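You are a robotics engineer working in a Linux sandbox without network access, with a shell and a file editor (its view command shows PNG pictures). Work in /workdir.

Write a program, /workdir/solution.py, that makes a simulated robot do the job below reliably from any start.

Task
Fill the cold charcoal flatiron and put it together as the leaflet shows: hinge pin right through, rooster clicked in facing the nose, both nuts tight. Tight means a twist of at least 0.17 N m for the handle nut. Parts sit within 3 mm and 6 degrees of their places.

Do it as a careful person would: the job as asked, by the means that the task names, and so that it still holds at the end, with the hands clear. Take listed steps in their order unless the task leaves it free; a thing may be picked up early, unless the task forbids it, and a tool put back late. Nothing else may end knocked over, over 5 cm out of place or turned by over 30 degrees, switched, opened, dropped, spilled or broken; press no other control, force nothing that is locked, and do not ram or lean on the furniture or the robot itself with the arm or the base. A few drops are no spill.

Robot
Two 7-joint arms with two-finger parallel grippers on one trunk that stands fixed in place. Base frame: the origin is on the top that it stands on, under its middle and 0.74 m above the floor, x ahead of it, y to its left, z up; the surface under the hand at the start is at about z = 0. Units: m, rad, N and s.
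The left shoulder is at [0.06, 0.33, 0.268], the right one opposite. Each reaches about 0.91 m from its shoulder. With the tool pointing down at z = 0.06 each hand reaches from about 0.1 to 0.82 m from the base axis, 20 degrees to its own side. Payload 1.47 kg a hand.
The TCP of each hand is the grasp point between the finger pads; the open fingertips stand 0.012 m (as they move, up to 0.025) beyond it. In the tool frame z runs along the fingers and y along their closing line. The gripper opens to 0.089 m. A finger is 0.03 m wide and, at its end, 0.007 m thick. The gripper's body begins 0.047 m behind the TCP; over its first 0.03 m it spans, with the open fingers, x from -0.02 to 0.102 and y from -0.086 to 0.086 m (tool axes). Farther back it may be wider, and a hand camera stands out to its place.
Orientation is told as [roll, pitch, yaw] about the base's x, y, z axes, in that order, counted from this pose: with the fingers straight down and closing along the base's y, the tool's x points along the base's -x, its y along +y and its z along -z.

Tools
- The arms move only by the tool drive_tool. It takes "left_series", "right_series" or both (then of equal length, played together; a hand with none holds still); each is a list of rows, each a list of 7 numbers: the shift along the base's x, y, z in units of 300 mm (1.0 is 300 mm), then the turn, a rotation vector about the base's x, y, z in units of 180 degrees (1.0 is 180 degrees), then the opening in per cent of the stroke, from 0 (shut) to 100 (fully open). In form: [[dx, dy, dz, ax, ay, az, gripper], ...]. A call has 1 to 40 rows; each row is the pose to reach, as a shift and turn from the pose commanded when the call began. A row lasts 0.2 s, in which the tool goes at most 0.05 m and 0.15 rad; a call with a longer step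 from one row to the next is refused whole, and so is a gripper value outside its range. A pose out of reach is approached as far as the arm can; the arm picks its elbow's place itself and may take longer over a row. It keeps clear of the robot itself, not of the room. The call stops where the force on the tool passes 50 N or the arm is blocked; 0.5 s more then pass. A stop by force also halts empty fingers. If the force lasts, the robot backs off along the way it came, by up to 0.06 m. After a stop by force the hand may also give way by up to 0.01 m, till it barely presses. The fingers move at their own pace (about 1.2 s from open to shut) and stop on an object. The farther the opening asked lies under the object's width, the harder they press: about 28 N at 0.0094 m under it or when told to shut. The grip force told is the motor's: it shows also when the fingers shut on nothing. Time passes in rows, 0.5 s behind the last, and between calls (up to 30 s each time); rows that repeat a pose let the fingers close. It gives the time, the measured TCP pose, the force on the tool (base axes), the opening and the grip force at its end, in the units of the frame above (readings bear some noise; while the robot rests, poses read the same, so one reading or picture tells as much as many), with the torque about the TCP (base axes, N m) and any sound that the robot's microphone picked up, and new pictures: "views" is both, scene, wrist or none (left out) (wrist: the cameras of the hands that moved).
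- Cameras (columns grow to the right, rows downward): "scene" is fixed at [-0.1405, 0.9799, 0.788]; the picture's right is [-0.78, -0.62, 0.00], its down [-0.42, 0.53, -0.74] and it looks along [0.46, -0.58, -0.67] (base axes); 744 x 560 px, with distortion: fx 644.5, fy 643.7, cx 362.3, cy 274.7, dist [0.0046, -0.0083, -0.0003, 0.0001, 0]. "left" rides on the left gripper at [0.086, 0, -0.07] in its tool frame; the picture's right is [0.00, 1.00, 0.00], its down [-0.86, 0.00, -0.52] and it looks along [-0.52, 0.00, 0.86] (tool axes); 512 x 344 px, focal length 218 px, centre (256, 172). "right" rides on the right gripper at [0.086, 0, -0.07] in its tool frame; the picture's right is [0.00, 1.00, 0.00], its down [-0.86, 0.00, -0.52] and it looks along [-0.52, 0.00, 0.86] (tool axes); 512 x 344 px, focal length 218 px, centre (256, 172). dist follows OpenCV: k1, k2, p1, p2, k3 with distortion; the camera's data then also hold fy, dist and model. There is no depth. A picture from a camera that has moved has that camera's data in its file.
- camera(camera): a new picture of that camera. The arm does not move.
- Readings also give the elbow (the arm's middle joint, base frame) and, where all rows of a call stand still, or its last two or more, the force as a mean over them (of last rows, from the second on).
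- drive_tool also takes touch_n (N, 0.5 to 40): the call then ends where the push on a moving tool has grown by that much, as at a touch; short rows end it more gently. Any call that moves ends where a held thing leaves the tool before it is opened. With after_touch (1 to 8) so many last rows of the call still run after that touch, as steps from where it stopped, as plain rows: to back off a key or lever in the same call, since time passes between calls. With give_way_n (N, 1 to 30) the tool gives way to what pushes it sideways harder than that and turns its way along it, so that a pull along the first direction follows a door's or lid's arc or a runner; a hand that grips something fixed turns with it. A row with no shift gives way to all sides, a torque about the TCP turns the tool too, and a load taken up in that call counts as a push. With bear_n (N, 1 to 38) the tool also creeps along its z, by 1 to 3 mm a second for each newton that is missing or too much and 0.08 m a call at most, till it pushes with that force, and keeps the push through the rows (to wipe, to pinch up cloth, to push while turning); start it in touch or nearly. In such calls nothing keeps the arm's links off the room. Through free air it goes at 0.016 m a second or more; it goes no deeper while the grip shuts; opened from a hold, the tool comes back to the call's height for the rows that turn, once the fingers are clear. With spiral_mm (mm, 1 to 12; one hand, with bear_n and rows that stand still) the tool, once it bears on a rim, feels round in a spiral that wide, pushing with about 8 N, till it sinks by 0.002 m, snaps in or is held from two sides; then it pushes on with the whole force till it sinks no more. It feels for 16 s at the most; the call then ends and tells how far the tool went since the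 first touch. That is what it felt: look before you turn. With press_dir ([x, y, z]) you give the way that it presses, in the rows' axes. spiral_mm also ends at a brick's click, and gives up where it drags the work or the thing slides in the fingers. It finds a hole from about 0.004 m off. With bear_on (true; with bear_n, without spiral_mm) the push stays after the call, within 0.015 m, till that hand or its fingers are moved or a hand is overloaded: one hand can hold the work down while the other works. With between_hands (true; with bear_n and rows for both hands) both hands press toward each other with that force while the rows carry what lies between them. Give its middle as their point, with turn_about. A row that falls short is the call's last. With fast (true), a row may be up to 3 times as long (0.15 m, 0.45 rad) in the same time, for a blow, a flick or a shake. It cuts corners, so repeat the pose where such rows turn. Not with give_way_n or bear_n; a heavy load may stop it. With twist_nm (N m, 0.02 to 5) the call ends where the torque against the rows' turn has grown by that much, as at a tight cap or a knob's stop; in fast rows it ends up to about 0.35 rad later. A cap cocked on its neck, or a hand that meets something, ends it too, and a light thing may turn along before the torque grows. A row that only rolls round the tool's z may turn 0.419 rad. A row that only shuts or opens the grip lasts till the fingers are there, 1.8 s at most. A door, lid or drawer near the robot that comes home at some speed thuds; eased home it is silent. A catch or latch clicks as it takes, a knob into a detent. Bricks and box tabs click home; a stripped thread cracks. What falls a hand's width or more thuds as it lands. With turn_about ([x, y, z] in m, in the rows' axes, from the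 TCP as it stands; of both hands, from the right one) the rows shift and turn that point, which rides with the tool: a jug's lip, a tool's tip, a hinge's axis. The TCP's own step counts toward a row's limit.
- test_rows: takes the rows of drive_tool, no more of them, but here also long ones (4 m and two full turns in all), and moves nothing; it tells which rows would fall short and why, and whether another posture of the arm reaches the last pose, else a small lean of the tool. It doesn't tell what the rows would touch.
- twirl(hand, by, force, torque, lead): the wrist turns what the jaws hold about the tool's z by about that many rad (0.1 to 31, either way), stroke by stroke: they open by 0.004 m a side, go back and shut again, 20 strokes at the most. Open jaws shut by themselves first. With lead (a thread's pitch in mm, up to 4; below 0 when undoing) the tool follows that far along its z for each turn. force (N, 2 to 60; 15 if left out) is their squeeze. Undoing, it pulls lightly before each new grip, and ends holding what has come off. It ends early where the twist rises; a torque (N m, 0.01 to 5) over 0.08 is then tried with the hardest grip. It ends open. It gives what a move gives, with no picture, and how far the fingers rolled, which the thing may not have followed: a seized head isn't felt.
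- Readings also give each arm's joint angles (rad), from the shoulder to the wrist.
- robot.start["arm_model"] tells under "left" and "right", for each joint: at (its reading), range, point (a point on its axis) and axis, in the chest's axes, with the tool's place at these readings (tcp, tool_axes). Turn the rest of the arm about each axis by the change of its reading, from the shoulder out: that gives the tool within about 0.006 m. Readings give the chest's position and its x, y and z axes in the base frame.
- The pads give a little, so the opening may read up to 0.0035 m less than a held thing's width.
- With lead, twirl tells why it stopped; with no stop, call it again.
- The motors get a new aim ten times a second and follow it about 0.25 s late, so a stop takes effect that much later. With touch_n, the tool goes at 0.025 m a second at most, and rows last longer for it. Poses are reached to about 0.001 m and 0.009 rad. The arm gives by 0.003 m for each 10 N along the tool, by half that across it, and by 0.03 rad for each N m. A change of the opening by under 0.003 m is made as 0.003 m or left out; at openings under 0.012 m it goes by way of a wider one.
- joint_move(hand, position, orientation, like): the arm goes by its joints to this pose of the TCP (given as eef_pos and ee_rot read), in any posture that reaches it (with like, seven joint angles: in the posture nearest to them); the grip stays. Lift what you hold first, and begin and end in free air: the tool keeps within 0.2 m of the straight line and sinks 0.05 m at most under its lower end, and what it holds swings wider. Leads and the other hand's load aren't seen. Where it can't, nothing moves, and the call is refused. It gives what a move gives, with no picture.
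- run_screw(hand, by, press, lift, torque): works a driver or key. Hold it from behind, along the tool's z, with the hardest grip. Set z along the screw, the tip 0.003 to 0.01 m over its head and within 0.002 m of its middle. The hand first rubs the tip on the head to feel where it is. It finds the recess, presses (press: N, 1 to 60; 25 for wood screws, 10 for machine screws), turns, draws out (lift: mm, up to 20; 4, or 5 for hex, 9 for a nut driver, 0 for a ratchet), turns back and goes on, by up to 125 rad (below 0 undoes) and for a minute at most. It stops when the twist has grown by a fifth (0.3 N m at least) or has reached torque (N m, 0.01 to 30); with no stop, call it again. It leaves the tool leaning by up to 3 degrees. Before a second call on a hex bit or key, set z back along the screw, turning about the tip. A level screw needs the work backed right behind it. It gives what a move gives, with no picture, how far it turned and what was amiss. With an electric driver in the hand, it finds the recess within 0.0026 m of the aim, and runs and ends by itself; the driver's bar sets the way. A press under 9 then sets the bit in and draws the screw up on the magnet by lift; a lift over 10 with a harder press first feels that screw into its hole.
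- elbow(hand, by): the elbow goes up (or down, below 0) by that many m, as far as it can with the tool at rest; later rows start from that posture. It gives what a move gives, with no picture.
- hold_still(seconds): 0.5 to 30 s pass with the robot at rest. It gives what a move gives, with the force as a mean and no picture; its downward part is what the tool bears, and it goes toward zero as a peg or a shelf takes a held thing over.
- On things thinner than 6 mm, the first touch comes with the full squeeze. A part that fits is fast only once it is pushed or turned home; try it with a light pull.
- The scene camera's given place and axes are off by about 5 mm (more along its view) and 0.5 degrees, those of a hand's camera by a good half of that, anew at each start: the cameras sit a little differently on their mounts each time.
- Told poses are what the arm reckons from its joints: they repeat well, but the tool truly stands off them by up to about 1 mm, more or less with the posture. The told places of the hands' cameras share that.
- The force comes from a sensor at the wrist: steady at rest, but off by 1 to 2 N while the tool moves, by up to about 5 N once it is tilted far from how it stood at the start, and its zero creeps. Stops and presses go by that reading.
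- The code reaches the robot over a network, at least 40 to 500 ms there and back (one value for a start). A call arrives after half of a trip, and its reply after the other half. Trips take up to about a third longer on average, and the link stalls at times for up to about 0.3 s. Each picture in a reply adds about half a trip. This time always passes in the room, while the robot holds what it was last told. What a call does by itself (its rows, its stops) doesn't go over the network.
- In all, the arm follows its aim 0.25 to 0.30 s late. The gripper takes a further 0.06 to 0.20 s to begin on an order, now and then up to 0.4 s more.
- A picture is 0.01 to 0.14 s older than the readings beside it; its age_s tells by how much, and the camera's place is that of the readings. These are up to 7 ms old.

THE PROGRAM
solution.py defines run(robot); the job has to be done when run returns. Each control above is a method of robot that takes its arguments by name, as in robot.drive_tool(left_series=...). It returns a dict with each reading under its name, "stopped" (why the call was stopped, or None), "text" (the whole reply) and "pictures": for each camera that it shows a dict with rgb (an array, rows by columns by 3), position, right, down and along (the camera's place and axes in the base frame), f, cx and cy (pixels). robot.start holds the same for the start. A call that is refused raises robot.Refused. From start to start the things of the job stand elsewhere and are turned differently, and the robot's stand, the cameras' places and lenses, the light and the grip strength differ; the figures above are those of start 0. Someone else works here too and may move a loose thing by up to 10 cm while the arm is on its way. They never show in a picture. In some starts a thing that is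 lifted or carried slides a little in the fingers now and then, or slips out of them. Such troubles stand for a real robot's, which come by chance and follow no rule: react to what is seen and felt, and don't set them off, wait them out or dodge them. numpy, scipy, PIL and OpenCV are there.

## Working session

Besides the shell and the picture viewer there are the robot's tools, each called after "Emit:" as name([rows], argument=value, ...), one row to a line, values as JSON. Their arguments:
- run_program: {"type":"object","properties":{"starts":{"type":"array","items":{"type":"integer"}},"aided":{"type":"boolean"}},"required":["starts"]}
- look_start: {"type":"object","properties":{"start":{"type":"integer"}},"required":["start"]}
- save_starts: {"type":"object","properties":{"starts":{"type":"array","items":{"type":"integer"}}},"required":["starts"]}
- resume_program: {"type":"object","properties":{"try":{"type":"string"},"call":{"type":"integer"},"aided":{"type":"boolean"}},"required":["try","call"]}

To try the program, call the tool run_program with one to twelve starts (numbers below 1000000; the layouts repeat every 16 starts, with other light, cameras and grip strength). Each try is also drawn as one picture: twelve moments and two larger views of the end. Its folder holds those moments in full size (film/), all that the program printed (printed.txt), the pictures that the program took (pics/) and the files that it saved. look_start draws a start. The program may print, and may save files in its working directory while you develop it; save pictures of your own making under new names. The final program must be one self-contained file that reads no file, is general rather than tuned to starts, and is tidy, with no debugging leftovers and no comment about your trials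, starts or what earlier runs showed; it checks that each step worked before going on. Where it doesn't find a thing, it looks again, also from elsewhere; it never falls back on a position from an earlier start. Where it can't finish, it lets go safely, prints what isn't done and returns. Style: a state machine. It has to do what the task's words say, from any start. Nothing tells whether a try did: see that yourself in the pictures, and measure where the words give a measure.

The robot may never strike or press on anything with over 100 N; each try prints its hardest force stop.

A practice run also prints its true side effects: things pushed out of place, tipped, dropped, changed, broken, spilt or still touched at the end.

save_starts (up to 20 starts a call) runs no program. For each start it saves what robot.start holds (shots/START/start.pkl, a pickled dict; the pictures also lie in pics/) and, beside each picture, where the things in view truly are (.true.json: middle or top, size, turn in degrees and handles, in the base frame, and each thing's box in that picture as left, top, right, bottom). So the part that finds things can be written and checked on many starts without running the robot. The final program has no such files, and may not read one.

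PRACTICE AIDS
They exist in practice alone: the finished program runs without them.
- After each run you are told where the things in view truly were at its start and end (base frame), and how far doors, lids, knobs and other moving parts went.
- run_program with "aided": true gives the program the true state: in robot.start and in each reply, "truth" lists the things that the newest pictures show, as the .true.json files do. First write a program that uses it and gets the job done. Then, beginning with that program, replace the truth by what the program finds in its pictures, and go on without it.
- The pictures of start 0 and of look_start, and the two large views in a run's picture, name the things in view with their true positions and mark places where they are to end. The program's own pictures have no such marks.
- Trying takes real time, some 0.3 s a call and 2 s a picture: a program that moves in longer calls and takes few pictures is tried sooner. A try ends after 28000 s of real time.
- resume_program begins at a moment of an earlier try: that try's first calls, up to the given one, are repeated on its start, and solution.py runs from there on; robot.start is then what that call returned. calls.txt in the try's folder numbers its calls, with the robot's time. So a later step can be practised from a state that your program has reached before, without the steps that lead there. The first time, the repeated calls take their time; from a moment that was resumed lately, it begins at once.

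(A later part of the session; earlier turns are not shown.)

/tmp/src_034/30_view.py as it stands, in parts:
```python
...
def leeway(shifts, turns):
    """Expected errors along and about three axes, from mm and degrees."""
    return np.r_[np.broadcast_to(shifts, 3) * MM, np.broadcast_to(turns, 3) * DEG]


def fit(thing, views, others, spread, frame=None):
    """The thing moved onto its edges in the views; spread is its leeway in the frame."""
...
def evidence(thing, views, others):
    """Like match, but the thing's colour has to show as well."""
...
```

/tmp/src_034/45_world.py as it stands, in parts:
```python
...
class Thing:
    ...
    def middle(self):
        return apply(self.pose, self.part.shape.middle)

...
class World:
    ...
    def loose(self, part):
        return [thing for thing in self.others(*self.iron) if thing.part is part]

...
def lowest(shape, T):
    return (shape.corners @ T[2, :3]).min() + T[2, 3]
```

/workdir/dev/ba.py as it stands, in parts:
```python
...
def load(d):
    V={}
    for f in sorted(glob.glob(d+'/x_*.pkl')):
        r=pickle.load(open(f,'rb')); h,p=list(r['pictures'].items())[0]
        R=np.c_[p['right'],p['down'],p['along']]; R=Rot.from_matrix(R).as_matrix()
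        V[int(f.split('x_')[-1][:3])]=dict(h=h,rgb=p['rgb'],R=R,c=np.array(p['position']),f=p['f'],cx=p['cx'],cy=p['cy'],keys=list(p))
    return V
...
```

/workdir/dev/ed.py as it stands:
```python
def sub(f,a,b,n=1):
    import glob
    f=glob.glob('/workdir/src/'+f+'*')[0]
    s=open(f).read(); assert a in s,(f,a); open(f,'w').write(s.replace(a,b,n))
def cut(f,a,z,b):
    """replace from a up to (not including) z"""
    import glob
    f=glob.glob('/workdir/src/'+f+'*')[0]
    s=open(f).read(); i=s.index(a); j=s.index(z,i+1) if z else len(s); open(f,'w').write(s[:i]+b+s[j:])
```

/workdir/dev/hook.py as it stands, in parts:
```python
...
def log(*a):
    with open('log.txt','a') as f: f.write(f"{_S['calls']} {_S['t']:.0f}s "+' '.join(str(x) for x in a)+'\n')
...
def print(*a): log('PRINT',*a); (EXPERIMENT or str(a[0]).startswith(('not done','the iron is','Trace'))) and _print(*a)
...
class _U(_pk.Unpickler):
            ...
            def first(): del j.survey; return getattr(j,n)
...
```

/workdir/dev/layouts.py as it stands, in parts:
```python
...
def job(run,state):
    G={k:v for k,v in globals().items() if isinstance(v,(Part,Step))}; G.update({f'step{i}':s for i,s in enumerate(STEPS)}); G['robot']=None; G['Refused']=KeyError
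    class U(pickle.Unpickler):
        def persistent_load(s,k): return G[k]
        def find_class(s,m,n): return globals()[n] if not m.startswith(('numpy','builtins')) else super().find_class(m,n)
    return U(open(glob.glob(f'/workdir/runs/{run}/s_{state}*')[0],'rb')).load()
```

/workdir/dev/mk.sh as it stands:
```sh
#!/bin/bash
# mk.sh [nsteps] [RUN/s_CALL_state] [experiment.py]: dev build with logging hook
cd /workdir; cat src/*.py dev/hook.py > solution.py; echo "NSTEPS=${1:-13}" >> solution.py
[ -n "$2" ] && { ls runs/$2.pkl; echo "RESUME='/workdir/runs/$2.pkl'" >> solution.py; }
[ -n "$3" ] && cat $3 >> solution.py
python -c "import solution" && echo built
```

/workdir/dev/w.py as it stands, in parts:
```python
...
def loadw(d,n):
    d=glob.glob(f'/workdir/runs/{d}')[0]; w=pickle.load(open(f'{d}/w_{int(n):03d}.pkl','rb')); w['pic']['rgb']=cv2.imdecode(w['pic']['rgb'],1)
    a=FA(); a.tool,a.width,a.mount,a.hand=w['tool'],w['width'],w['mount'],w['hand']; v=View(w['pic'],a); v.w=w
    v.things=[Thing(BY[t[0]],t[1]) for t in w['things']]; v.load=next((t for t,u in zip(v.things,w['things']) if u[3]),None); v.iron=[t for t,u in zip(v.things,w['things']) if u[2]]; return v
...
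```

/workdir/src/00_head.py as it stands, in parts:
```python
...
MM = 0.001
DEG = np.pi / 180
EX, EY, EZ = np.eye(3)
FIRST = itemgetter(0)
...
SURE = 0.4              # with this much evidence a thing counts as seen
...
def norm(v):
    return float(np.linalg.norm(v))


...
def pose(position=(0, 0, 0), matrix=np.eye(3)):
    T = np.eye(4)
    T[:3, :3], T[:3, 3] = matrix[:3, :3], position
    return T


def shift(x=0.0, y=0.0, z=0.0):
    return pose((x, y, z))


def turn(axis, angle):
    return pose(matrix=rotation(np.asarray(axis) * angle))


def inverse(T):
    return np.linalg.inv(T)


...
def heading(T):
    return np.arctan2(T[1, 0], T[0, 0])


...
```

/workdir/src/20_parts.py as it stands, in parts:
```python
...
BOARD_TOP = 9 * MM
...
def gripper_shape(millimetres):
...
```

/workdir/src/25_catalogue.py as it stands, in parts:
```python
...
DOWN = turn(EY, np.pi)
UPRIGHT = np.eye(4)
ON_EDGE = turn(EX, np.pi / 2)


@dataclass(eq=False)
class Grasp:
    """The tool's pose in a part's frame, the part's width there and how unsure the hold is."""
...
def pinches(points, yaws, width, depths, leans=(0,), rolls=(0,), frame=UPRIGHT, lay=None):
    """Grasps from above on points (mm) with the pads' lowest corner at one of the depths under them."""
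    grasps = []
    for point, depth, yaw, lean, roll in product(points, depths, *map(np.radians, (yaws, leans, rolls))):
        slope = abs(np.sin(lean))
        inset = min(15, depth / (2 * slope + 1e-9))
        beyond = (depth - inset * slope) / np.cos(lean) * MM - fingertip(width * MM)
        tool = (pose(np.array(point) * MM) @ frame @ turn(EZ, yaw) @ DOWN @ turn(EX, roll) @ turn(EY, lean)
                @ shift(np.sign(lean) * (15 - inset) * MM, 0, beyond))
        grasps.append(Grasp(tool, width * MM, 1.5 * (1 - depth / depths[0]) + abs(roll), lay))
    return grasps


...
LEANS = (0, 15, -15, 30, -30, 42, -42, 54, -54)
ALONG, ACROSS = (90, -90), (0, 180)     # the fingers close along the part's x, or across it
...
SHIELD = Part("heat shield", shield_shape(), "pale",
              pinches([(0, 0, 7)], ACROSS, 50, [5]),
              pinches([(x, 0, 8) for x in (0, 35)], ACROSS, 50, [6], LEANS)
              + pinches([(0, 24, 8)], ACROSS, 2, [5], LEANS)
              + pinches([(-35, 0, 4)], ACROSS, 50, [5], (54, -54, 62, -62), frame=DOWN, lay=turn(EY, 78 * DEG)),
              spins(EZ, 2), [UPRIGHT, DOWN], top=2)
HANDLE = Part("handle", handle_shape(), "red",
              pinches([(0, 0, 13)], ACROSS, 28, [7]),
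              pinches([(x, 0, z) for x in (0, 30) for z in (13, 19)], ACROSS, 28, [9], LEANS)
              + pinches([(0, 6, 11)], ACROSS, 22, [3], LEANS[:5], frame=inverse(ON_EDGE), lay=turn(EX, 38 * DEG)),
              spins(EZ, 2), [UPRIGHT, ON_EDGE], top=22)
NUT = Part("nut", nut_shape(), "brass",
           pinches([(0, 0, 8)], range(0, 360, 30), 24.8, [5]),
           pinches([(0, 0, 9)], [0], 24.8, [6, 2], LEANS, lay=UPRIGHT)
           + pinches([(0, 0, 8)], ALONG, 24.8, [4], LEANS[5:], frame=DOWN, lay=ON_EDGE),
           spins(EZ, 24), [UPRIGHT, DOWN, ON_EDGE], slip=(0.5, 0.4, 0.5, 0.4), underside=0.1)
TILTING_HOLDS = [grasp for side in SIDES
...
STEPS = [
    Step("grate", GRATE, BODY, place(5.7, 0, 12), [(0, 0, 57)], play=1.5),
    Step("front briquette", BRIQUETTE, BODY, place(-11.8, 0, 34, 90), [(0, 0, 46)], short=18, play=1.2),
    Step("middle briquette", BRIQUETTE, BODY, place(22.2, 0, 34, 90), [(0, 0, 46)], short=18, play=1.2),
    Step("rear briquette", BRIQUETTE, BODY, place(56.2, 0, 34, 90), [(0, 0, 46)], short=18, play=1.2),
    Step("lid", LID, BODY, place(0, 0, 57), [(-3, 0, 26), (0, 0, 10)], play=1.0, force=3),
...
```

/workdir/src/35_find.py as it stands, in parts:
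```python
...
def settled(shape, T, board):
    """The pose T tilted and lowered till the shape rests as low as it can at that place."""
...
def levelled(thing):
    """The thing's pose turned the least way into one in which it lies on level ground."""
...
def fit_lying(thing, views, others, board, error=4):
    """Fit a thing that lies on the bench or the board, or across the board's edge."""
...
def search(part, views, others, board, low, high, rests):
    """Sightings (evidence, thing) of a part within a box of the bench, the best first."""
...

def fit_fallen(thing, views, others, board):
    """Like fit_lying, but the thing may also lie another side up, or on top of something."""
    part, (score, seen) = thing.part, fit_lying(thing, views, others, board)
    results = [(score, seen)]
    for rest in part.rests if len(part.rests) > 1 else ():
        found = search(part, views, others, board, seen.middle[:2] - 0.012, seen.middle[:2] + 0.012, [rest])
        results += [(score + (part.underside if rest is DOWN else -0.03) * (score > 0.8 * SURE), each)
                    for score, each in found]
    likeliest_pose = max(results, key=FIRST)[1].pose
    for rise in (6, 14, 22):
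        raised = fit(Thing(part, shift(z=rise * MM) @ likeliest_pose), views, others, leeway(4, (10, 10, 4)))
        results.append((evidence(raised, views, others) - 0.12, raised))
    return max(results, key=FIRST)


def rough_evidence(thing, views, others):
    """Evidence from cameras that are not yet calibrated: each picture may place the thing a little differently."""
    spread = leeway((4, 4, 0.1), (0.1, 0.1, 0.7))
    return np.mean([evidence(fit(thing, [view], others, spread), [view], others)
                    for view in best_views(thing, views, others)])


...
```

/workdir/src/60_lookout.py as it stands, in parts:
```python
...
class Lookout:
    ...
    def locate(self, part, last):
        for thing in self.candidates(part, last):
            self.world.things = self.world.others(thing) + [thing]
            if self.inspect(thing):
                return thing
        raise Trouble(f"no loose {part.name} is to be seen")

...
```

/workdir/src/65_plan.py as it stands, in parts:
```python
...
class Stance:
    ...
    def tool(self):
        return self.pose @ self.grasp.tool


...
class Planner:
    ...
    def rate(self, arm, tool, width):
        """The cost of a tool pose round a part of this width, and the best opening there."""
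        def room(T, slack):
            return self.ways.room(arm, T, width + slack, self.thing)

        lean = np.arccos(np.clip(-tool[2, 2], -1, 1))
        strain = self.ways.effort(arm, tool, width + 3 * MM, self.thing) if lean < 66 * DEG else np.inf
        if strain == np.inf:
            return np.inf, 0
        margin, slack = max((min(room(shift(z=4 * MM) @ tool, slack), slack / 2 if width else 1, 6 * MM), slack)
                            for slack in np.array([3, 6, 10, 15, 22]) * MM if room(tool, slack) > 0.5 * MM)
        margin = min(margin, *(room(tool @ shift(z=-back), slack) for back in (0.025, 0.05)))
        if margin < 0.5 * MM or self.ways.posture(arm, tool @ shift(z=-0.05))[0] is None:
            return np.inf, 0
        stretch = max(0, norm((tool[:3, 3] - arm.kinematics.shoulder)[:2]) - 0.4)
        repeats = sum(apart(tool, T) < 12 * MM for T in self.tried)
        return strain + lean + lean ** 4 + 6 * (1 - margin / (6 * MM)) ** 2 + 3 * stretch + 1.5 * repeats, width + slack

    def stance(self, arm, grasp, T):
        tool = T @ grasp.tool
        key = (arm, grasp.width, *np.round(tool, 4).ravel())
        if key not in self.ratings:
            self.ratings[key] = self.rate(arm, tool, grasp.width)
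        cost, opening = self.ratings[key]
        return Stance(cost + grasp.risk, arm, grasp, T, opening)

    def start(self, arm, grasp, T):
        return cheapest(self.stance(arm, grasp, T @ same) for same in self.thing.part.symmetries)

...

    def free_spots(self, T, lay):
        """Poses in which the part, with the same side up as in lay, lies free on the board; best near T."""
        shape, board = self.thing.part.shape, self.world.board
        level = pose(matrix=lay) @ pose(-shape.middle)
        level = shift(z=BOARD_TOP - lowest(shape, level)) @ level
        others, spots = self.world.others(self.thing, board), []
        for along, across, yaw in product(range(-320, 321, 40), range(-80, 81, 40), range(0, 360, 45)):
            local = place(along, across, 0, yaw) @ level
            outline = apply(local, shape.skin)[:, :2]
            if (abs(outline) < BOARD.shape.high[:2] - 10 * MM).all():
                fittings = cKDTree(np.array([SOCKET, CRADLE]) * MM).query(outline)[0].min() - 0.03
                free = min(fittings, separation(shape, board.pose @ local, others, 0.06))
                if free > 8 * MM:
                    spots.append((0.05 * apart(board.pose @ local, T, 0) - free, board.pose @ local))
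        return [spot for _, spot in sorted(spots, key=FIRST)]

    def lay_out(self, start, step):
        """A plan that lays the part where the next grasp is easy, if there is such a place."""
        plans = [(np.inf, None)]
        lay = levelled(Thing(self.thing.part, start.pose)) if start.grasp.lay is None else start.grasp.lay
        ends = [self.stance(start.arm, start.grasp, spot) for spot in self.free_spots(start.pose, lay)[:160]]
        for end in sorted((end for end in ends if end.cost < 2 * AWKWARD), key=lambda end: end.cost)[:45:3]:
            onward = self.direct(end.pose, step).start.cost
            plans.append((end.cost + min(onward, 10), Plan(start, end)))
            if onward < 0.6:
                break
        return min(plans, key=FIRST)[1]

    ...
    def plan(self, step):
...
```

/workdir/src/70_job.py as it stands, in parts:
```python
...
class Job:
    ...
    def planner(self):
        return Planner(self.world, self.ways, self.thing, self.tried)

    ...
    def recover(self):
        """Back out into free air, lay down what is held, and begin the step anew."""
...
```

```bash
cd /workdir && cat dev/ed.py && python - <<'E'
exec(open('dev/ed.py').read())
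sub('25','''        grasps.append(Grasp(tool, width * MM, 1.5 * (1 - depth / depths[0]) + abs(roll), lay))
''','''        if lay is None or -(lay @ tool)[2, 2] > np.cos(MOST_LEAN):
            grasps.append(Grasp(tool, width * MM, 1.5 * (1 - depth / depths[0]) + abs(roll), lay))
''')
sub('25','''ON_EDGE = turn(EX, np.pi / 2)
''','''ON_EDGE = turn(EX, np.pi / 2)
MOST_LEAN = 66 * DEG
''')
sub('25','''           + pinches([(0, 0, 8)], ALONG, 24.8, [4], LEANS[5:], frame=DOWN, lay=ON_EDGE),
''','''           + pinches([(0, 0, 8)], ALONG, 24.8, [4], LEANS[7:], frame=DOWN, lay=turn(EX, 64 * DEG))
           + pinches([(0, 0, 9)], ALONG, 24.8, [6], LEANS[:5], frame=inverse(ON_EDGE), lay=turn(EX, 35 * DEG)),
''')
sub('65','if lean < 66 * DEG else','if lean < MOST_LEAN else')
sub('65','''    def free_spots(self, T, lay):
        """Poses in which the part, with the same side up as in lay, lies free on the board; best near T."""
        shape, board = self.thing.part.shape, self.world.board
        level = pose(matrix=lay) @ pose(-shape.middle)
        level = shift(z=BOARD_TOP - lowest(shape, level)) @ level
''','''    def free_spots(self, T, grasp):
        """Poses in which the part, taken up at T, can be let go on the board; the nearer and freer first."""
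        shape, board, gripper = self.thing.part.shape, self.world.board, gripper_shape(round(grasp.width / MM))
        level = pose(matrix=levelled(Thing(self.thing.part, T)) if grasp.lay is None else grasp.lay) @ pose(-shape.middle)
        level = shift(z=BOARD_TOP - min(lowest(shape, level), lowest(gripper, level @ grasp.tool) - MM)) @ level
''')
sub('65','''        lay = levelled(Thing(self.thing.part, start.pose)) if start.grasp.lay is None else start.grasp.lay
        ends = [self.stance(start.arm, start.grasp, spot) for spot in self.free_spots(start.pose, lay)[:160]]
''','''        ends = [self.stance(start.arm, start.grasp, spot) for spot in self.free_spots(start.pose, start.grasp)[:160]]
''')
E
cat > /tmp/t7.py <<'E'
exec(open('/workdir/dev/layouts.py').read())
j=job('054_start82','523_find')
ln=lambda T:int(np.degrees(np.arccos(-T[2,2])))
for i in (7,8,9):
    step=STEPS[i]; part=step.part; j.thing=j.world.loose(part)[0]; j.tried=[]
    T0=j.thing.pose
    for rest in part.rests[1:]:
      for c in (j.thing.middle,(.25,.08,0),(.33,.5,0),(.38,.32,0)):
        j.thing.pose=settled(part.shape,pose(c)@turn(EZ,heading(T0))@rest@pose(-part.shape.middle),j.world.board)
        p=j.planner().plan(step)
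        print(part.name,rest[2,:3].round(1),round(p.cost,1),p.step,bool(p.track),p.start.arm and (ln(p.start.tool),ln(p.end.tool),p.end.pose[:3,3],round(lowest(part.shape,p.end.pose)*1000-9,1)))
    j.thing.pose=T0
E
python /tmp/t7.py
```

```text
def sub(f,a,b,n=1):
    import glob
    f=glob.glob('/workdir/src/'+f+'*')[0]
    s=open(f).read(); assert a in s,(f,a); open(f,'w').write(s.replace(a,b,n))
def cut(f,a,z,b):
    """replace from a up to (not including) z"""
    import glob
    f=glob.glob('/workdir/src/'+f+'*')[0]
    s=open(f).read(); i=s.index(a); j=s.index(z,i+1) if z else len(s); open(f,'w').write(s[:i]+b+s[j:])
heat shield [-0.  0. -1.] inf None False None
heat shield [-0.  0. -1.] 3.3 None False (53, 47, array([0.27, 0.58, 0.07]), np.float64(-0.1))
heat shield [-0.  0. -1.] 3.8 None False (53, 47, array([0.27, 0.58, 0.07]), np.float64(-0.1))
heat shield [-0.  0. -1.] inf None False None
handle [0. 1. 0.] 3.2 None False (0, 51, array([0.31, 0.59, 0.02]), np.float64(-0.1))
handle [0. 1. 0.] 3.1 None False (0, 51, array([0.31, 0.14, 0.02]), np.float64(-0.0))
handle [0. 1. 0.] 3.1 None False (0, 51, array([0.31, 0.59, 0.02]), np.float64(-0.1))
handle [0. 1. 0.] 4.4 None False (14, 53, array([0.31, 0.47, 0.02]), np.float64(-0.1))
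nut [-0.  0. -1.] 4.7 None False (54, 62, array([0.26, 0.02, 0.06]), np.float64(46.3))
nut [-0.  0. -1.] 4.3 None False (54, 61, array([0.26, 0.01, 0.06]), np.float64(46.3))
nut [-0.  0. -1.] 4.3 None False (53, 61, array([0.27, 0.63, 0.06]), np.float64(46.3))
nut [-0.  0. -1.] 4.4 None False (53, 61, array([0.31, 0.63, 0.06]), np.float64(46.3))
nut [0. 1. 0.] 2.5 None False (15, 55, array([0.34, 0.62, 0.02]), np.float64(4.8))
nut [0. 1. 0.] 1.9 None False (0, 54, array([0.26, 0.02, 0.03]), np.float64(21.0))
nut [0. 1. 0.] 1.8 None False (0, 54, array([0.27, 0.62, 0.03]), np.float64(21.0))
nut [0. 1. 0.] 2.5 None False (15, 55, array([0.34, 0.62, 0.02]), np.float64(4.8))
```

```bash
cd /workdir && cat > /tmp/t8.py <<'E'
exec(open('/workdir/dev/layouts.py').read())
ln=lambda T:int(np.degrees(np.arccos(-T[2,2]))*np.sign(T[2,0]))
G=gripper_shape(25)
for fr,rest,z,d,lays in ((DOWN,DOWN,8,4,(90,75,65)),(inverse(ON_EDGE),ON_EDGE,9,6,(35,15,0))):
  for la in lays:
    for yaw in ALONG:
      for lean in (0,15,-15,30,-30,42,-42,54,-54,62,-62):
        for g in pinches([(0,0,z)],[yaw],24.8,[d],[lean],frame=fr,lay=turn(EX,la*DEG)):
            a=lowest(G,rest@g.tool)-lowest(NUT.shape,rest); b=lowest(NUT.shape,g.lay)-lowest(G,g.lay@g.tool)
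            if a>0 and b<.03: print(la,yaw,lean,ln(rest@g.tool),ln(g.lay@g.tool),round(a*1000,1),round(b*1000,1))
E
python /tmp/t8.py
```

```text
90 90 42 41 -48 2.0 9.7
90 90 54 53 -36 2.0 6.7
90 90 62 61 -28 2.0 4.6
90 -90 -30 -30 60 2.0 11.5
90 -90 -42 -42 47 2.0 9.7
75 90 54 53 -51 2.0 17.6
75 90 62 61 -43 2.0 9.2
75 -90 -42 -42 63 2.0 12.5
65 90 62 61 -53 2.0 23.5
35 90 0 0 54 6.2 3.9
35 90 -15 -14 39 6.2 2.4
35 90 -30 -30 25 6.2 1.4
35 90 -42 -42 12 6.2 -2.2
35 -90 0 0 -55 6.2 20.1
35 -90 15 14 -40 6.2 2.4
35 -90 30 29 -25 6.2 1.4
35 -90 42 42 -12 6.2 -2.2
35 -90 54 54 -1 6.2 -6.3
35 -90 62 61 6 6.2 -5.1
15 90 -15 -14 59 6.2 6.8
15 90 -30 -30 45 6.2 8.7
15 90 -42 -42 32 6.2 6.6
15 -90 30 29 -45 6.2 8.7
15 -90 42 42 -32 6.2 6.6
15 -90 54 54 -21 6.2 3.5
15 -90 62 61 -12 6.2 1.5
0 90 -30 -30 59 6.2 13.5
0 90 -42 -42 47 6.2 12.7
0 -90 42 42 -48 6.2 12.7
0 -90 54 54 -36 6.2 10.6
0 -90 62 61 -28 6.2 9.1
```

```bash
cd /workdir && python - <<'E'
exec(open('dev/ed.py').read())
sub('25','''ALONG, 24.8, [4], LEANS[7:], frame=DOWN, lay=turn(EX, 64 * DEG))''','''[90], 24.8, [4], (42, 54), frame=DOWN, lay=ON_EDGE)''')
sub('25','''[6], LEANS[:5], frame=inverse(ON_EDGE), lay=turn(EX, 35''','''[6], LEANS[1:5], frame=inverse(ON_EDGE), lay=turn(EX, 35''')
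E
cat > /tmp/x2.py <<'E'
def EXPERIMENT(j):
    del j.survey
    for a in j.ways.arms: a.stopped=False
    def cycle(step):
        j.plan=j.planner().plan(step)
        if j.plan.cost==np.inf or j.plan.step or j.plan.track: log('no plan',j.plan.cost); return False
        s=j.pick
        while s.__name__!='find': s=s()
        j.thing=j.lookout.locate(step.part,j.thing); return True
    for i,tumbles in ((9,[pinches([(0,0,9)],ALONG,24.8,[4],(42,54),lay=ON_EDGE),pinches([(0,0,9)],ALONG,24.8,[6],LEANS[1:5],frame=inverse(ON_EDGE),lay=turn(EX,145*DEG))]),
                      (8,[pinches([(0,0,17)],ACROSS,28,[3],LEANS[:3],lay=turn(EX,60*DEG))]),
                      (7,[pinches([(0,0,8)],ACROSS,50,[6]),pinches([(35,0,7)],ACROSS,50,[5],(54,-54,62,-62),lay=turn(EY,-102*DEG))])):
        step=STEPS[i]; part=step.part; j.steps=[step]; j.tried=[]
        try:
            j.thing=j.lookout.locate(part,None)
            for tumble in tumbles:
                keep=part.holds,part.spare_holds; part.holds,part.spare_holds=[],tumble
                try: cycle(step)
                finally: part.holds,part.spare_holds=keep
            log('--- back')
            for _ in range(3):
                if not cycle(step): break
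        except Trouble as e: log('TR',e); j.recover()
E
dev/mk.sh 13 054_start82/s_523_find /tmp/x2.py
```

```text
runs/054_start82/s_523_find.pkl
built
```

Emit:
resume_program(try="054_start82", call=523, aided=true)

```text
start 82: the program ran to its end; ended at 1647 s after 283 calls; force stops 0; side effects: none; picture: runs/056_start82/film.png
truly, at the start (base frame, m): fire grate middle [0.199, 0.522, 0.023], turned 36.0 degrees; charcoal briquette middle [0.389, 0.446, 0.021], turned -46.0 degrees; charcoal briquette middle [0.31, 0.577, 0.021], turned -176.0 degrees; charcoal briquette middle [0.208, 0.285, 0.021], turned -21.0 degrees; flatiron lid middle [0.218, 0.058, 0.061], turned 69.0 degrees; hinge pin middle [0.422, 0.145, 0.026], turned -90.0 degrees; heat shield middle [0.423, 0.218, 0.015], turned 179.0 degrees; wooden handle middle [0.377, 0.025, 0.02], turned -90.0 degrees; rooster latch middle [0.452, 0.516, 0.017], turned 151.0 degrees; handle nut middle [0.516, -0.004, 0.007], turned -73.0 degrees; handle nut middle [0.465, -0.026, 0.016], turned -95.0 degrees; charcoal flatiron leaflet middle [0.618, 0.316, 0.133], turned -93.0 degrees; flatiron body middle [0.292, 0.299, 0.05], turned -90.0 degrees; charcoal flatiron work board middle [0.342, 0.3, 0.017], turned -90.0 degrees
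truly, at the end (base frame, m): flatiron lid middle [0.293, 0.299, 0.118], turned -90.0 degrees; hinge pin middle [0.287, 0.204, 0.079], turned -91.0 degrees; heat shield middle [0.304, 0.621, 0.015], turned -136.0 degrees; wooden handle middle [0.303, 0.061, 0.02], turned -90.0 degrees; rooster latch middle [0.293, 0.382, 0.087], turned -90.0 degrees; handle nut middle [0.516, -0.004, 0.007], turned -73.0 degrees; handle nut middle [0.421, 0.066, 0.016], turned 136.0 degrees; flatiron body middle [0.292, 0.299, 0.05], turned -90.0 degrees; folded orange pouch middle [0.16, 0.865, 0.009], turned -96.0 degrees; folded green pouch middle [0.26, 0.9, 0.009], turned -86.0 degrees; charcoal flatiron work board middle [0.342, 0.3, 0.017], turned -90.0 degrees; coiled strap middle [0.061, 0.881, 0.009], turned 90.0 degrees
truly, parts that move: pink mailer right inner wall turns from 90 (shut) to 0 (open) degrees: 0 at the start, 0 to 0 on the way, 0 at the end
```

```bash
cd /workdir && dev/L 056_start82 0 999 | grep -v "in_place\|shut to\|PICK\|LAY_DOWN"
```

```text
532 v2 inspect nut True 0.59 [465.3 -25.7 15.9] TRUE d=[ 0.3 0.3 -0.1] yaw -1/-95 tilt 0/0
532 plan right None 1.3+1.5 open 47,47 lean 42 [266.8 25.7 31.8]
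543 v4 load [0.57, 0.56, 0.57] [ 0.4 0 0 ][ 0 0 -0.] w 0.0243 TRUE d=[ 0.2 0.4 -0.4] yaw 119/-95 tilt 0/0
547 touch F [0.2, -0.3, 0.3] z 0.0368 w 0.0243
550 drive_tool right hand OOR: row 4 (row 4: the arm would meet the robot's body; short by 0.007 m and 0.0 rad) F [0.8, -0.4, -1.0] z 0.0508 w 0.0464 [-0.396, -1.902, 1.7
564 v6 inspect nut True 0.72 [271.9 34.5 14.6] TRUE d=[-0.1 1.5 -1.4] yaw 1/119 tilt 14/0
564 no plan inf
564 --- back
564 plan left None 0.1+0.3 open 47,47 lean 2 [301.8 20.7 9 ]
575 TROUBLE see_load the nut does not sit in the fingers as it should [0.26, 0.03]
575 TR the nut does not sit in the fingers as it should
586 v10 inspect handle True 0.73 [377.3 24.9 20.2] TRUE d=[ 0.3 -0.1 0.2] yaw 90/-90 tilt 0/0
586 plan right None DRAG 0.9+0.9 open 22,22 lean 12 [429.2 54.9 9.2]
586 no plan 1.866103941612156
586 --- back
586 plan left None 0.1+0.0 open 50,50 lean 0 [301.9 60.7 9 ]
596 v12 load [0.63, 0.62, 0.62] [-0.6 -0.3 -0.2][ 0.1 -0.4 0.1] w 0.0282 TRUE d=[-0.2 -0.5 0.1] yaw 90/-90 tilt 1/0
599 touch F [0.2, -0.2, 0.7] z 0.0442 w 0.0282
613 v14 inspect handle True 0.74 [302.6 60.4 20.4] TRUE d=[-0.4 -0.6 0.4] yaw 90/-90 tilt 0/0
613 plan left handle 0.0+0.0 open 50,50 lean 0 
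613 no plan 0.03958635640335161
623 v16 inspect heat shield True 0.7 [423.2 217.7 14.6] TRUE d=[ 0.2 -0.3 -0.4] yaw -1/179 tilt 0/0
623 plan left None 0.0+0.0 open 72,72 lean 0 [302.6 620.7 8.9]
634 v18 load [0.64, 0.64, 0.64] [-0.1 0 0 ][ 0.1 -0.2 0.1] w 0.0499 TRUE d=[-0.2 -0.1 0.2] yaw 179/179 tilt 0/0
637 touch F [0.3, -0.7, -0.2] z 0.0339 w 0.0499
651 v20 inspect heat shield True 0.68 [302.5 620.5 14.4] TRUE d=[-0.5 -0.5 -0.6] yaw 179/179 tilt 0/0
651 plan left None 1.8+1.3 open 72,72 lean 54 [258.7 577 70.9]
662 v22 load [0.71, 0.71, 0.71] [ 0.2 -0.2 0 ][0 0 -0.1] w 0.0499 TRUE d=[-0.3 0.2 -0.3] yaw -1/179 tilt 0/0
666 touch F [1.1, -0.3, -0.1] z 0.1053 w 0.0499
680 v24 inspect heat shield False 0.34 [260.5 578.8 14.5] TRUE d=[-41.5 -40.2 -0.5] yaw 44/-135 tilt 180/180
700 v28 inspect heat shield True 0.47 [302 619.1 14.8] TRUE d=[0 0.1 -0.2] yaw -135/-135 tilt 180/180
700 --- back
700 plan left None 2.2+1.3 open 72,72 lean 54 [266.3 584.6 68.6]
711 v30 load [0.38, 0.32, 0.14] [ 0.5 0.2 0 ][-0.1 0.1 0 ] w 0.0499 TRUE d=[-0.2 0 0.7] yaw -135/-136 tilt 180/180
715 touch F [1.3, -0.5, 0.1] z 0.1073 w 0.0499
729 v32 inspect heat shield True 0.46 [275.7 593.9 14.5] TRUE d=[-28.3 -28.1 -0.5] yaw -135/-135 tilt 180/0
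729 plan left None 2.1+1.3 open 72,72 lean 54 [266.3 584.6 68.6]
740 v34 load [0.4, 0.35, 0.26] [-0.3 0 0 ][ 0.1 0 -0.1] w 0.0499 TRUE d=[-28.6 -28.5 0.2] yaw -135/-135 tilt 180/0
757 v36 inspect heat shield False 0.3 [275.2 595.6 14.5] TRUE d=[-35.8 -37.4 -0.5] yaw -134/-134 tilt 180/180
777 v40 inspect heat shield True 0.45 [310.7 632.8 14.8] TRUE d=[-0.3 -0.2 -0.2] yaw -134/-134 tilt 180/180
777 plan left None 2.3+1.3 open 72,72 lean 54 [266.3 584.6 68.6]
788 v42 load [0.39, 0.32, 0.13] [ 0.5 0.1 -0.1][0 0.2 0 ] w 0.0499 TRUE d=[-0.3 0.2 1 ] yaw -134/-134 tilt 180/180
792 touch F [1.4, -0.9, 0.8] z 0.1077 w 0.0499
806 v44 inspect heat shield True 0.47 [275.7 594 14.4] TRUE d=[-28.3 -27 -0.6] yaw -135/-136 tilt 180/0
```

```bash
cd /workdir && cat dev/w.py; python dev/w.py 056_start82 5 6 7 8 -z; dev/L 056_start82 550 580
```

```text
#!/usr/bin/env python
"""w.py run n1 n2 ... [-z] : views with believed things overlaid -> /tmp/a.png"""
exec(open('/workdir/dev/lib.py').read())
def loadw(d,n):
    d=glob.glob(f'/workdir/runs/{d}')[0]; w=pickle.load(open(f'{d}/w_{int(n):03d}.pkl','rb')); w['pic']['rgb']=cv2.imdecode(w['pic']['rgb'],1)
    a=FA(); a.tool,a.width,a.mount,a.hand=w['tool'],w['width'],w['mount'],w['hand']; v=View(w['pic'],a); v.w=w
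    v.things=[Thing(BY[t[0]],t[1]) for t in w['things']]; v.load=next((t for t,u in zip(v.things,w['things']) if u[3]),None); v.iron=[t for t,u in zip(v.things,w['things']) if u[2]]; return v
def offline(d,n):
    """world and ways as they were at view n"""
    v=loadw(d,n); k=int(glob.glob(f'/workdir/runs/{d}')[0].split('start')[1])%16
    class R: start=pickle.load(open(f'/workdir/shots/{k}/start.pkl','rb')); Refused=KeyError
    w=World(); y=Ways(R,w); w.things=v.things; y.trunk=v.things[0]; w.iron=v.iron; w.board=v.things[1]; w.unseen=0
    a=y.arms[v.w['hand']=='right']; a.tool=a.aim=v.tool; a.posture=v.w['q']; a.width=v.w['width']; a.mount=v.w['mount']; a.load=v.load; a.hold=v.load and inverse(a.tool)@v.load.pose
    return v,w,y,a
if __name__=='__main__':
    A=[a for a in sys.argv[2:] if a[0]!='-']; L=[]
    for n in A:
        v=loadw(sys.argv[1],n); T=[t for t in v.things if t.part.name!='robot'] if '-n' not in sys.argv else []
        L.append(overlay(v,T,[],(156,120,356,300) if '-z' in sys.argv else (0,0,512,344),2 if '-z' in sys.argv else 1))
    grid(L,4 if '-z' in sys.argv else 3)
550 drive_tool right hand OOR: row 4 (row 4: the arm would meet the robot's body; short by 0.007 m and 0.0 rad) F [0.8, -0.4, -1.0] z 0.0508 w 0.0464 [-0.396, -1.902, 1.7
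564 v6 in_place True [0.71, 0.72] [ 0 0.1 0 ][ 0 0 -0.] TRUE d=[-0.1 1.5 -1.4] yaw 1/119 tilt 14/0
564 v6 inspect nut True 0.72 [271.9 34.5 14.6] TRUE d=[-0.1 1.5 -1.4] yaw 1/119 tilt 14/0
564 no plan inf
564 --- back
564 plan left None 0.1+0.3 open 47,47 lean 2 [301.8 20.7 9 ]
564 PICK front nut 
570 v7 in_place True [0.51, 0.52] [ 0 -0.2 0 ][ 0 0 -0.] TRUE d=[-0.1 1.3 -1.4] yaw 1/119 tilt 14/0
572 shut to 0.0243
575 TROUBLE see_load the nut does not sit in the fingers as it should [0.26, 0.03]
575 TR the nut does not sit in the fingers as it should
```

View /tmp/a.png

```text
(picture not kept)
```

```bash
cd /workdir && python - <<'E'
exec(open('dev/ed.py').read())
cut('35','def fit_fallen','def rough_evidence','''def fit_fallen(thing, views, others, board):
    """Like fit_lying, but the thing may also have tumbled over, or lie on top of something."""
    part, results = thing.part, [fit_lying(thing, views, others, board)]
    low, high = thing.middle[:2] + np.array([[-1], [1]]) * part.shape.radius
    for rest in part.rests if len(part.rests) > 1 else ():
        results += [(score + (part.underside if rest is DOWN else -0.03) * (score > 0.8 * SURE), each)
                    for score, each in search(part, views, others, board, low, high, [rest])]
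    lying = max(results, key=FIRST)[1]
    for rise in (6, 14, 22):
        raised = fit(Thing(part, shift(z=rise * MM) @ lying.pose), views, others, leeway(4, (10, 10, 4)))
        if raised.middle[2] > lying.middle[2] + 3 * MM:
            results.append((evidence(raised, views, others) - 0.12, raised))
    return max(results, key=FIRST)


''')
E
cat /tmp/t5.py; cat /tmp/t6.py; cat src/30_view.py | sed -n 95,229p
```

```text
exec(open('/workdir/dev/layouts.py').read()); __name__='__main__'
import re,multiprocessing as mp
C=[]
for d in sorted(glob.glob('/workdir/runs/03[457]*')+glob.glob('/workdir/runs/05[34]*')):
    for l in open(d+'/log.txt'):
        m=re.search(r'v(\d+) inspect (.*) True ([\d.]+) \[(.*?)\] TRUE d=\[(.*?)\].*tilt (\d+)/(\d+)',l)
        if m: C.append((d.split('/')[-1],int(m[1]),m[2],np.array(m[4].split(),float)/1000,np.array(m[5].split(),float),int(m[7])))
def one(c):
    r,n,name,mid,d,tilt=c
    V=[loadw(r,i) for i in(n-1,n)]; v=V[1]; part=BY[name]
    th=min((t for t in v.things if t.part is part),key=lambda t:norm(t.middle-mid)); O=[t for t in v.things if t is not th]
    w=World(); w.things=v.things; w.iron=v.iron; w.board=v.things[1]; b=w.floor(th)
    t0=time.time(); s0,seen=fit_lying(th,V,O,b)
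    R=[max([0]+[s for s,_ in search(part,V,O,b,*seen.middle[:2]+[[-.012],[.012]],[rest])]) for rest in part.rests] if len(part.rests)>1 else []
    F=max(evidence(fit(Thing(part,shift(z=z*MM)@seen.pose),V,O,leeway(4,(10,10,4))),V,O) for z in(6,14,22))
    return r,n,name,d,tilt,s0,R,F,time.time()-t0
R=mp.Pool(2).map(one,C,8); pickle.dump(R,open('/tmp/t5.pkl','wb'))
import pickle,numpy as np
np.set_printoptions(precision=2,suppress=True,linewidth=200)
R=pickle.load(open('/tmp/t5.pkl','rb'))
for name in sorted({r[2] for r in R}):
    S=[r for r in R if r[2]==name]; ok=[r for r in S if abs(r[3][2])<3 and r[4]<170]; bad=[r for r in S if not(abs(r[3][2])<3 and r[4]<170)]
    print(name,len(ok),'t',round(np.mean([r[8] for r in S]),1),'free',np.sort([r[7]-r[5] for r in ok])[-4:],'bad',np.array([r[7]-r[5] for r in bad][:6]))
    if S[0][6]: print('    rests',np.sort([np.array(r[6])-r[5] for r in ok],0)[-3:].T.ravel(),'bad',np.array([np.array(r[6])-r[5] for r in bad][:6]).T.ravel())

class Trace:
    """A thing's visible edge points in a view, and the picture's edges across each of them."""

    def __init__(self, thing, view, others, reach):
        shape, eye = thing.part.shape, view.eye
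        facing = shape.facing(apply(inverse(thing.pose), eye[:3, 3]))
        chosen = facing[view.sees(apply(thing.pose, shape.points[facing]), [thing, *others])]
        self.points = apply(thing.pose, shape.points[chosen])
        seen = apply(inverse(eye), self.points)
        slopes, scale = seen[:, :2] / seen[:, 2:], view.focal / seen[:, 2:]
        along = shape.tangents[chosen] @ thing.pose[:3, :3].T @ eye[:3, :3]
        along = (along[:, :2] - slopes * along[:, 2:]) * scale
        across = unit(along)[:, ::-1] * (1, -1)
        self.uv = slopes * view.focal + view.centre
        self.weights = shape.weights[chosen] * shape.spacing * np.linalg.norm(along, axis=1)
        self.rates = np.c_[across, -(across * slopes).sum(1)] * scale @ eye[:3, :3].T
        self.steps = np.arange(-reach, reach + 0.01, PROFILE_STEP)
        self.offsets = self.strengths = np.zeros((0, len(self.steps)))
        if len(chosen):
            self.measure(view, across)

    def measure(self, view, across):
        steps = np.arange(self.steps[0] - 1, self.steps[-1] + 1.01, PROFILE_STEP)
        line = self.uv[:, None] + across[:, None] * steps[:, None]
        aside = across[:, None, ::-1] * (0.8, -0.8)
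        one, other = sample(view.contrast, line + aside), sample(view.contrast, line - aside)
        slope = np.linalg.norm((one + other)[:, 2:] - (one + other)[:, :-2], axis=2) / 2
        askew = np.linalg.norm((one - other)[:, 2:-2], axis=2) / 1.6
        before, here, after = slope[:, :-2], slope[:, 1:-1], slope[:, 2:]
        peak = (here >= before) & (here > after) & (sample(view.clear, line[:, 2:-2]) > 0.5)
        self.strengths = peak * firmness(here) * np.exp(-(2 * askew / (here + 1e-6)) ** 2)
        bend = np.minimum(before - 2 * here + after, -1e-6)
        self.offsets = self.steps + peak * PROFILE_STEP * (before - after) / (2 * bend)

    def motion(self, frame):
        """Pixels across each edge for each unit of the thing's shift and turn in a frame."""
        return np.c_[self.rates @ frame[:3, :3], np.cross(self.points - frame[:3, 3], self.rates) @ frame[:3, :3]]

    def nearest(self, width):
        """For each point the offset of the likeliest edge, and how much that edge counts."""
        merit = self.strengths * np.exp(-0.5 * (self.offsets / width) ** 2)
        best = (np.arange(len(merit)), merit.argmax(1))
        return self.offsets[best], merit[best] * self.weights

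    def gains(self, frame, moves, width):
        """How much edge the thing would meet after each of the moves."""
        kernel = np.exp(-0.5 * ((self.steps[:, None] - self.steps) / width) ** 2).astype(np.float32)
        some = slice(None, None, 1 + len(self.points) // 250)
        table = np.sqrt(np.sqrt(self.strengths[some] ** 4 @ kernel ** 4)) * self.weights[some, None]
        table = np.pad(table, ((0, 0), (1, 1)))
        column = (self.motion(frame)[some].astype(np.float32) @ moves.T - self.steps[0]) / PROFILE_STEP + 1.5
        return np.take_along_axis(table, np.clip(column, 0, len(self.steps) + 1).astype(int), 1).sum(0) * some.step


def moved(T, frame, step):
    return frame @ nudge(UPRIGHT, step) @ inverse(frame) @ T


def leeway(shifts, turns):
    """Expected errors along and about three axes, from mm and degrees."""
    return np.r_[np.broadcast_to(shifts, 3) * MM, np.broadcast_to(turns, 3) * DEG]


def fit(thing, views, others, spread, frame=None):
    """The thing moved onto its edges in the views; spread is its leeway in the frame."""
    frame = pose(thing.middle) if frame is None else frame
    scale = max(view.focal / norm(thing.middle - view.eye[:3, 3]) for view in views)
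    pixels = scale * np.hypot(spread[:3].max(), 0.7 * thing.part.shape.radius * spread[3:].max())
    total = np.zeros(6)

    def traces(reach):
        trial = Thing(thing.part, moved(thing.pose, frame, total))
        return [Trace(trial, view, others, reach) for view in views]

    for share in (1, 0.4, 0.16):
        if pixels * share > 0.5:
            moves, found = SCATTER * np.float32(spread * share), traces(int(2.5 * pixels * share) + 3)
            gains = sum(trace.gains(frame, moves, max(0.8, 0.3 * pixels * share)) for trace in found)
            gains = gains / (sum(trace.weights.sum() for trace in found) + 1e-9)
            total = total + moves[np.argmax(gains - 0.004 * (((total + moves) / spread) ** 2).sum(1))]
    for width in (1.3, 1.0, 0.8, 0.8):
        normal, pull = np.diag(spread ** -2.0), -total / spread ** 2
        for trace in traces(3):
            motion, (offsets, weights) = trace.motion(frame), trace.nearest(width)
            normal += EDGE_WORTH * motion.T @ (motion * weights[:, None])
            pull += EDGE_WORTH * motion.T @ (weights * offsets)
        total = total + np.linalg.solve(normal, pull)
    return Thing(thing.part, moved(thing.pose, frame, total))


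EDGE_WORTH = 0.15   # weight of one pixel's length of edge, as an inverse variance


def match(thing, views, others):
    """From 0 to 1: how well the views show the thing's edges at its pose."""
    traces = [Trace(thing, view, others, 3) for view in views]
    return sum(trace.nearest(1.0)[1].sum() for trace in traces) / (20 + sum(trace.weights.sum() for trace in traces))


def evidence(thing, views, others):
    """Like match, but the thing's colour has to show as well."""
    tint, inner = 0, thing.inner
    for view in views:
        seen = view.sees(inner, others)
        tint = max(tint, view.likeness(thing.part.tint, view.project(inner))[0] @ seen / (seen.sum() + 1))
    return match(thing, views, others) * min(1, 2.2 * tint)


def refit(thing, views, others, spreads, frame=None):
    """The match and the pose of the best fit; a wider leeway has to match clearly better."""
    fits = [fit(thing, views, others, spread, frame) for spread in spreads]
    scores = [match(each, views, others) for each in fits]
    best = np.argmax(scores - 0.04 * np.arange(len(fits)))
    return scores[best], fits[best].pose


def calibrate(arm, views, things):
    """Adjust a camera's mount, and with it the places of things that stand flat."""
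    spread = np.r_[leeway(3, 0.6), np.tile(leeway((10, 10, 0.03), (0.02, 0.02, 5)), len(things))]
    total = np.zeros(len(spread))
    starts = [thing.pose for thing in things]
    for width in (5, 5, 4, 3, 2.5, 2, 1.5, 1.2, 1, 1, 0.8, 0.8):
        normal, pull = np.diag(spread ** -2.0), -total / spread ** 2
        for view, (i, thing) in product(views, enumerate(things)):
            trace = Trace(thing, view, things[:i] + things[i + 1:], int(2 * width) + 1)
            motion = np.zeros((len(trace.points), len(spread)))
            motion[:, :6], motion[:, 6 * i + 6:6 * i + 12] = -trace.motion(view.eye), trace.motion(thing.pose)
            offsets, weights = trace.nearest(width)
            normal += EDGE_WORTH * motion.T @ (motion * weights[:, None])
            pull += EDGE_WORTH * motion.T @ (weights * offsets)
        total = total + np.linalg.solve(normal, pull)
        arm.mount = CAMERA_MOUNT @ nudge(UPRIGHT, total[:6])
        for thing, start, step in zip(things, starts, total[6:].reshape(-1, 6)):
            thing.pose = start @ nudge(UPRIGHT, step)
```

```bash
cd /workdir && cat > /tmp/t9.py <<'E'
exec(open('/workdir/dev/layouts.py').read())
r='056_start82'
for n,part in ((6,NUT),(24,SHIELD),(28,SHIELD),(32,SHIELD),(36,SHIELD),(44,SHIELD),(10,HANDLE)):
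    V=[loadw(r,i) for i in(n-1,n)]; v=V[1]
    th=min((t for t in v.things if t.part is part),key=lambda t:norm(t.middle-v.tool[:3,3])); O=[t for t in v.things if t is not th]
    t0=time.time(); s,seen=fit_fallen(th,V,O,v.things[1]); print(n,part.name,round(s,2),seen.middle.round(3),seen.pose[2,2].round(2),round(time.time()-t0,1))
E
python /tmp/t9.py; dev/L 054_start90 868 960 | head -40; ls runs/054_start90 | grep "^s_[89]"
```

```text
6 nut 0.58 [0.27 0.03 0.02] 1.0 1.3
24 heat shield 0.43 [0.3  0.62 0.01] -1.0 2.0
28 heat shield 0.36 [0.3  0.62 0.01] 1.0 2.3
32 heat shield 0.71 [0.3  0.62 0.01] 1.0 2.1
36 heat shield 0.4 [0.31 0.63 0.01] -1.0 2.1
44 heat shield 0.72 [0.3  0.62 0.01] 1.0 2.2
10 handle 0.75 [0.38 0.03 0.02] 1.0 1.8
868 touch F [1.4, -2.7, -13.5] z 0.1307 w 0.0163
871 FIND hinge pin 
882 TROUBLE see_guide the body is not where it was [0.12, 0.12]
882 PRINT find: the body is not where it was
883 FIND hinge pin 
916 TROUBLE see_guide the lid is not where it was [0.07, 0.08]
916 PRINT find: the lid is not where it was
918 FIND hinge pin 
950 TROUBLE see_guide the lid is not where it was [0.19, 0.21]
950 PRINT find: the lid is not where it was
952 FIND hinge pin 
s_81_lift.pkl
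s_829_release.pkl
s_831_find.pkl
s_839_choose.pkl
s_839_find.pkl
s_848_choose.pkl
s_848_pick.pkl
s_84_insert.pkl
s_856_lift.pkl
s_860_insert.pkl
s_864_recover.pkl
s_865_lay_down.pkl
s_869_release.pkl
s_871_find.pkl
s_882_recover.pkl
s_883_clear.pkl
s_883_find.pkl
s_916_recover.pkl
s_918_clear.pkl
s_918_find.pkl
s_950_recover.pkl
s_952_clear.pkl
s_952_find.pkl
s_95_release.pkl
s_97_find.pkl
s_984_recover.pkl
s_986_clear.pkl
s_986_find.pkl
```

```bash
cd /workdir && python /tmp/t6.py; python - <<'E'
import pickle,numpy as np
np.set_printoptions(precision=2,suppress=True,linewidth=200)
R=pickle.load(open('/tmp/t5.pkl','rb'))
S=[r for r in R if r[2]=='heat shield']
print(np.sort([r[6][1]-max(r[5],r[6][0]) for r in S]))
for r in sorted(S,key=lambda r:r[5]-r[6][1])[:5]: print(r[:2],r[3],r[4],round(r[5],2),np.array(r[6]))
E
python dev/w.py 056_start82 27 28 31 32 -n
```

```text
briquette 188 t 0.5 free [0.04 0.04 0.04 0.08] bad [-0.    0.   -0.01  0.05 -0.01 -0.01]
grate 65 t 1.2 free [0.01 0.01 0.06 0.06] bad [0.37 0.37 0.36 0.37 0.37 0.41]
handle 55 t 1.5 free [0.01 0.01 0.01 0.01] bad []
    rests [ 0.01  0.01  0.01 -0.11 -0.1  -0.08] bad []
heat shield 61 t 1.3 free [-0.   -0.   -0.    0.01] bad []
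    rests [0.   0.   0.   0.01 0.03 0.07] bad []
hinge pin 51 t 0.8 free [0.02 0.02 0.02 0.03] bad []
lid 52 t 1.5 free [0.   0.   0.01 0.07] bad []
nut 111 t 2.4 free [0.09 0.09 0.1  0.1 ] bad [ 0.01 -0.02  0.   -0.03 -0.   -0.01]
    rests [ 0.01  0.02  0.02 -0.12 -0.1  -0.1  -0.01 -0.01  0.  ] bad [-0.01  0.01 -0.01 -0.01  0.    0.02  0.03  0.01  0.02  0.01  0.05 -0.02 -0.22 -0.26 -0.24 -0.24 -0.22 -0.24]
rooster 157 t 2.8 free [0.05 0.06 0.06 0.06] bad []
    rests [0.01 0.01 0.01 0.   0.   0.  ] bad []
[-0.17 -0.11 -0.1  -0.09 -0.09 -0.09 -0.09 -0.08 -0.08 -0.08 -0.07 -0.07 -0.07 -0.07 -0.07 -0.07 -0.07 -0.07 -0.06 -0.06 -0.06 -0.06 -0.06 -0.06 -0.06 -0.06 -0.06 -0.06 -0.06 -0.05 -0.05 -0.05 -0.05
 -0.05 -0.05 -0.05 -0.05 -0.05 -0.04 -0.03 -0.03 -0.03 -0.03 -0.02 -0.02 -0.02 -0.02 -0.02 -0.02 -0.02 -0.01 -0.01 -0.01 -0.    0.    0.    0.    0.01  0.01  0.03  0.07]
('034_start2', 101) [-0.3 -1.1 -0.4] 0 0.76 [0.76 0.84]
('053_start69', 102) [-0.4 -0.6 -0.3] 0 0.79 [0.79 0.82]
('037_start61', 110) [-1.1 -0.8 -0.5] 0 0.76 [0.76 0.77]
('035_start44', 104) [-0.5 -0.8 -0.7] 0 0.79 [0.79 0.79]
('037_start37', 103) [ 0.2 -0.6  0. ] 0 0.68 [0.69 0.69]
```

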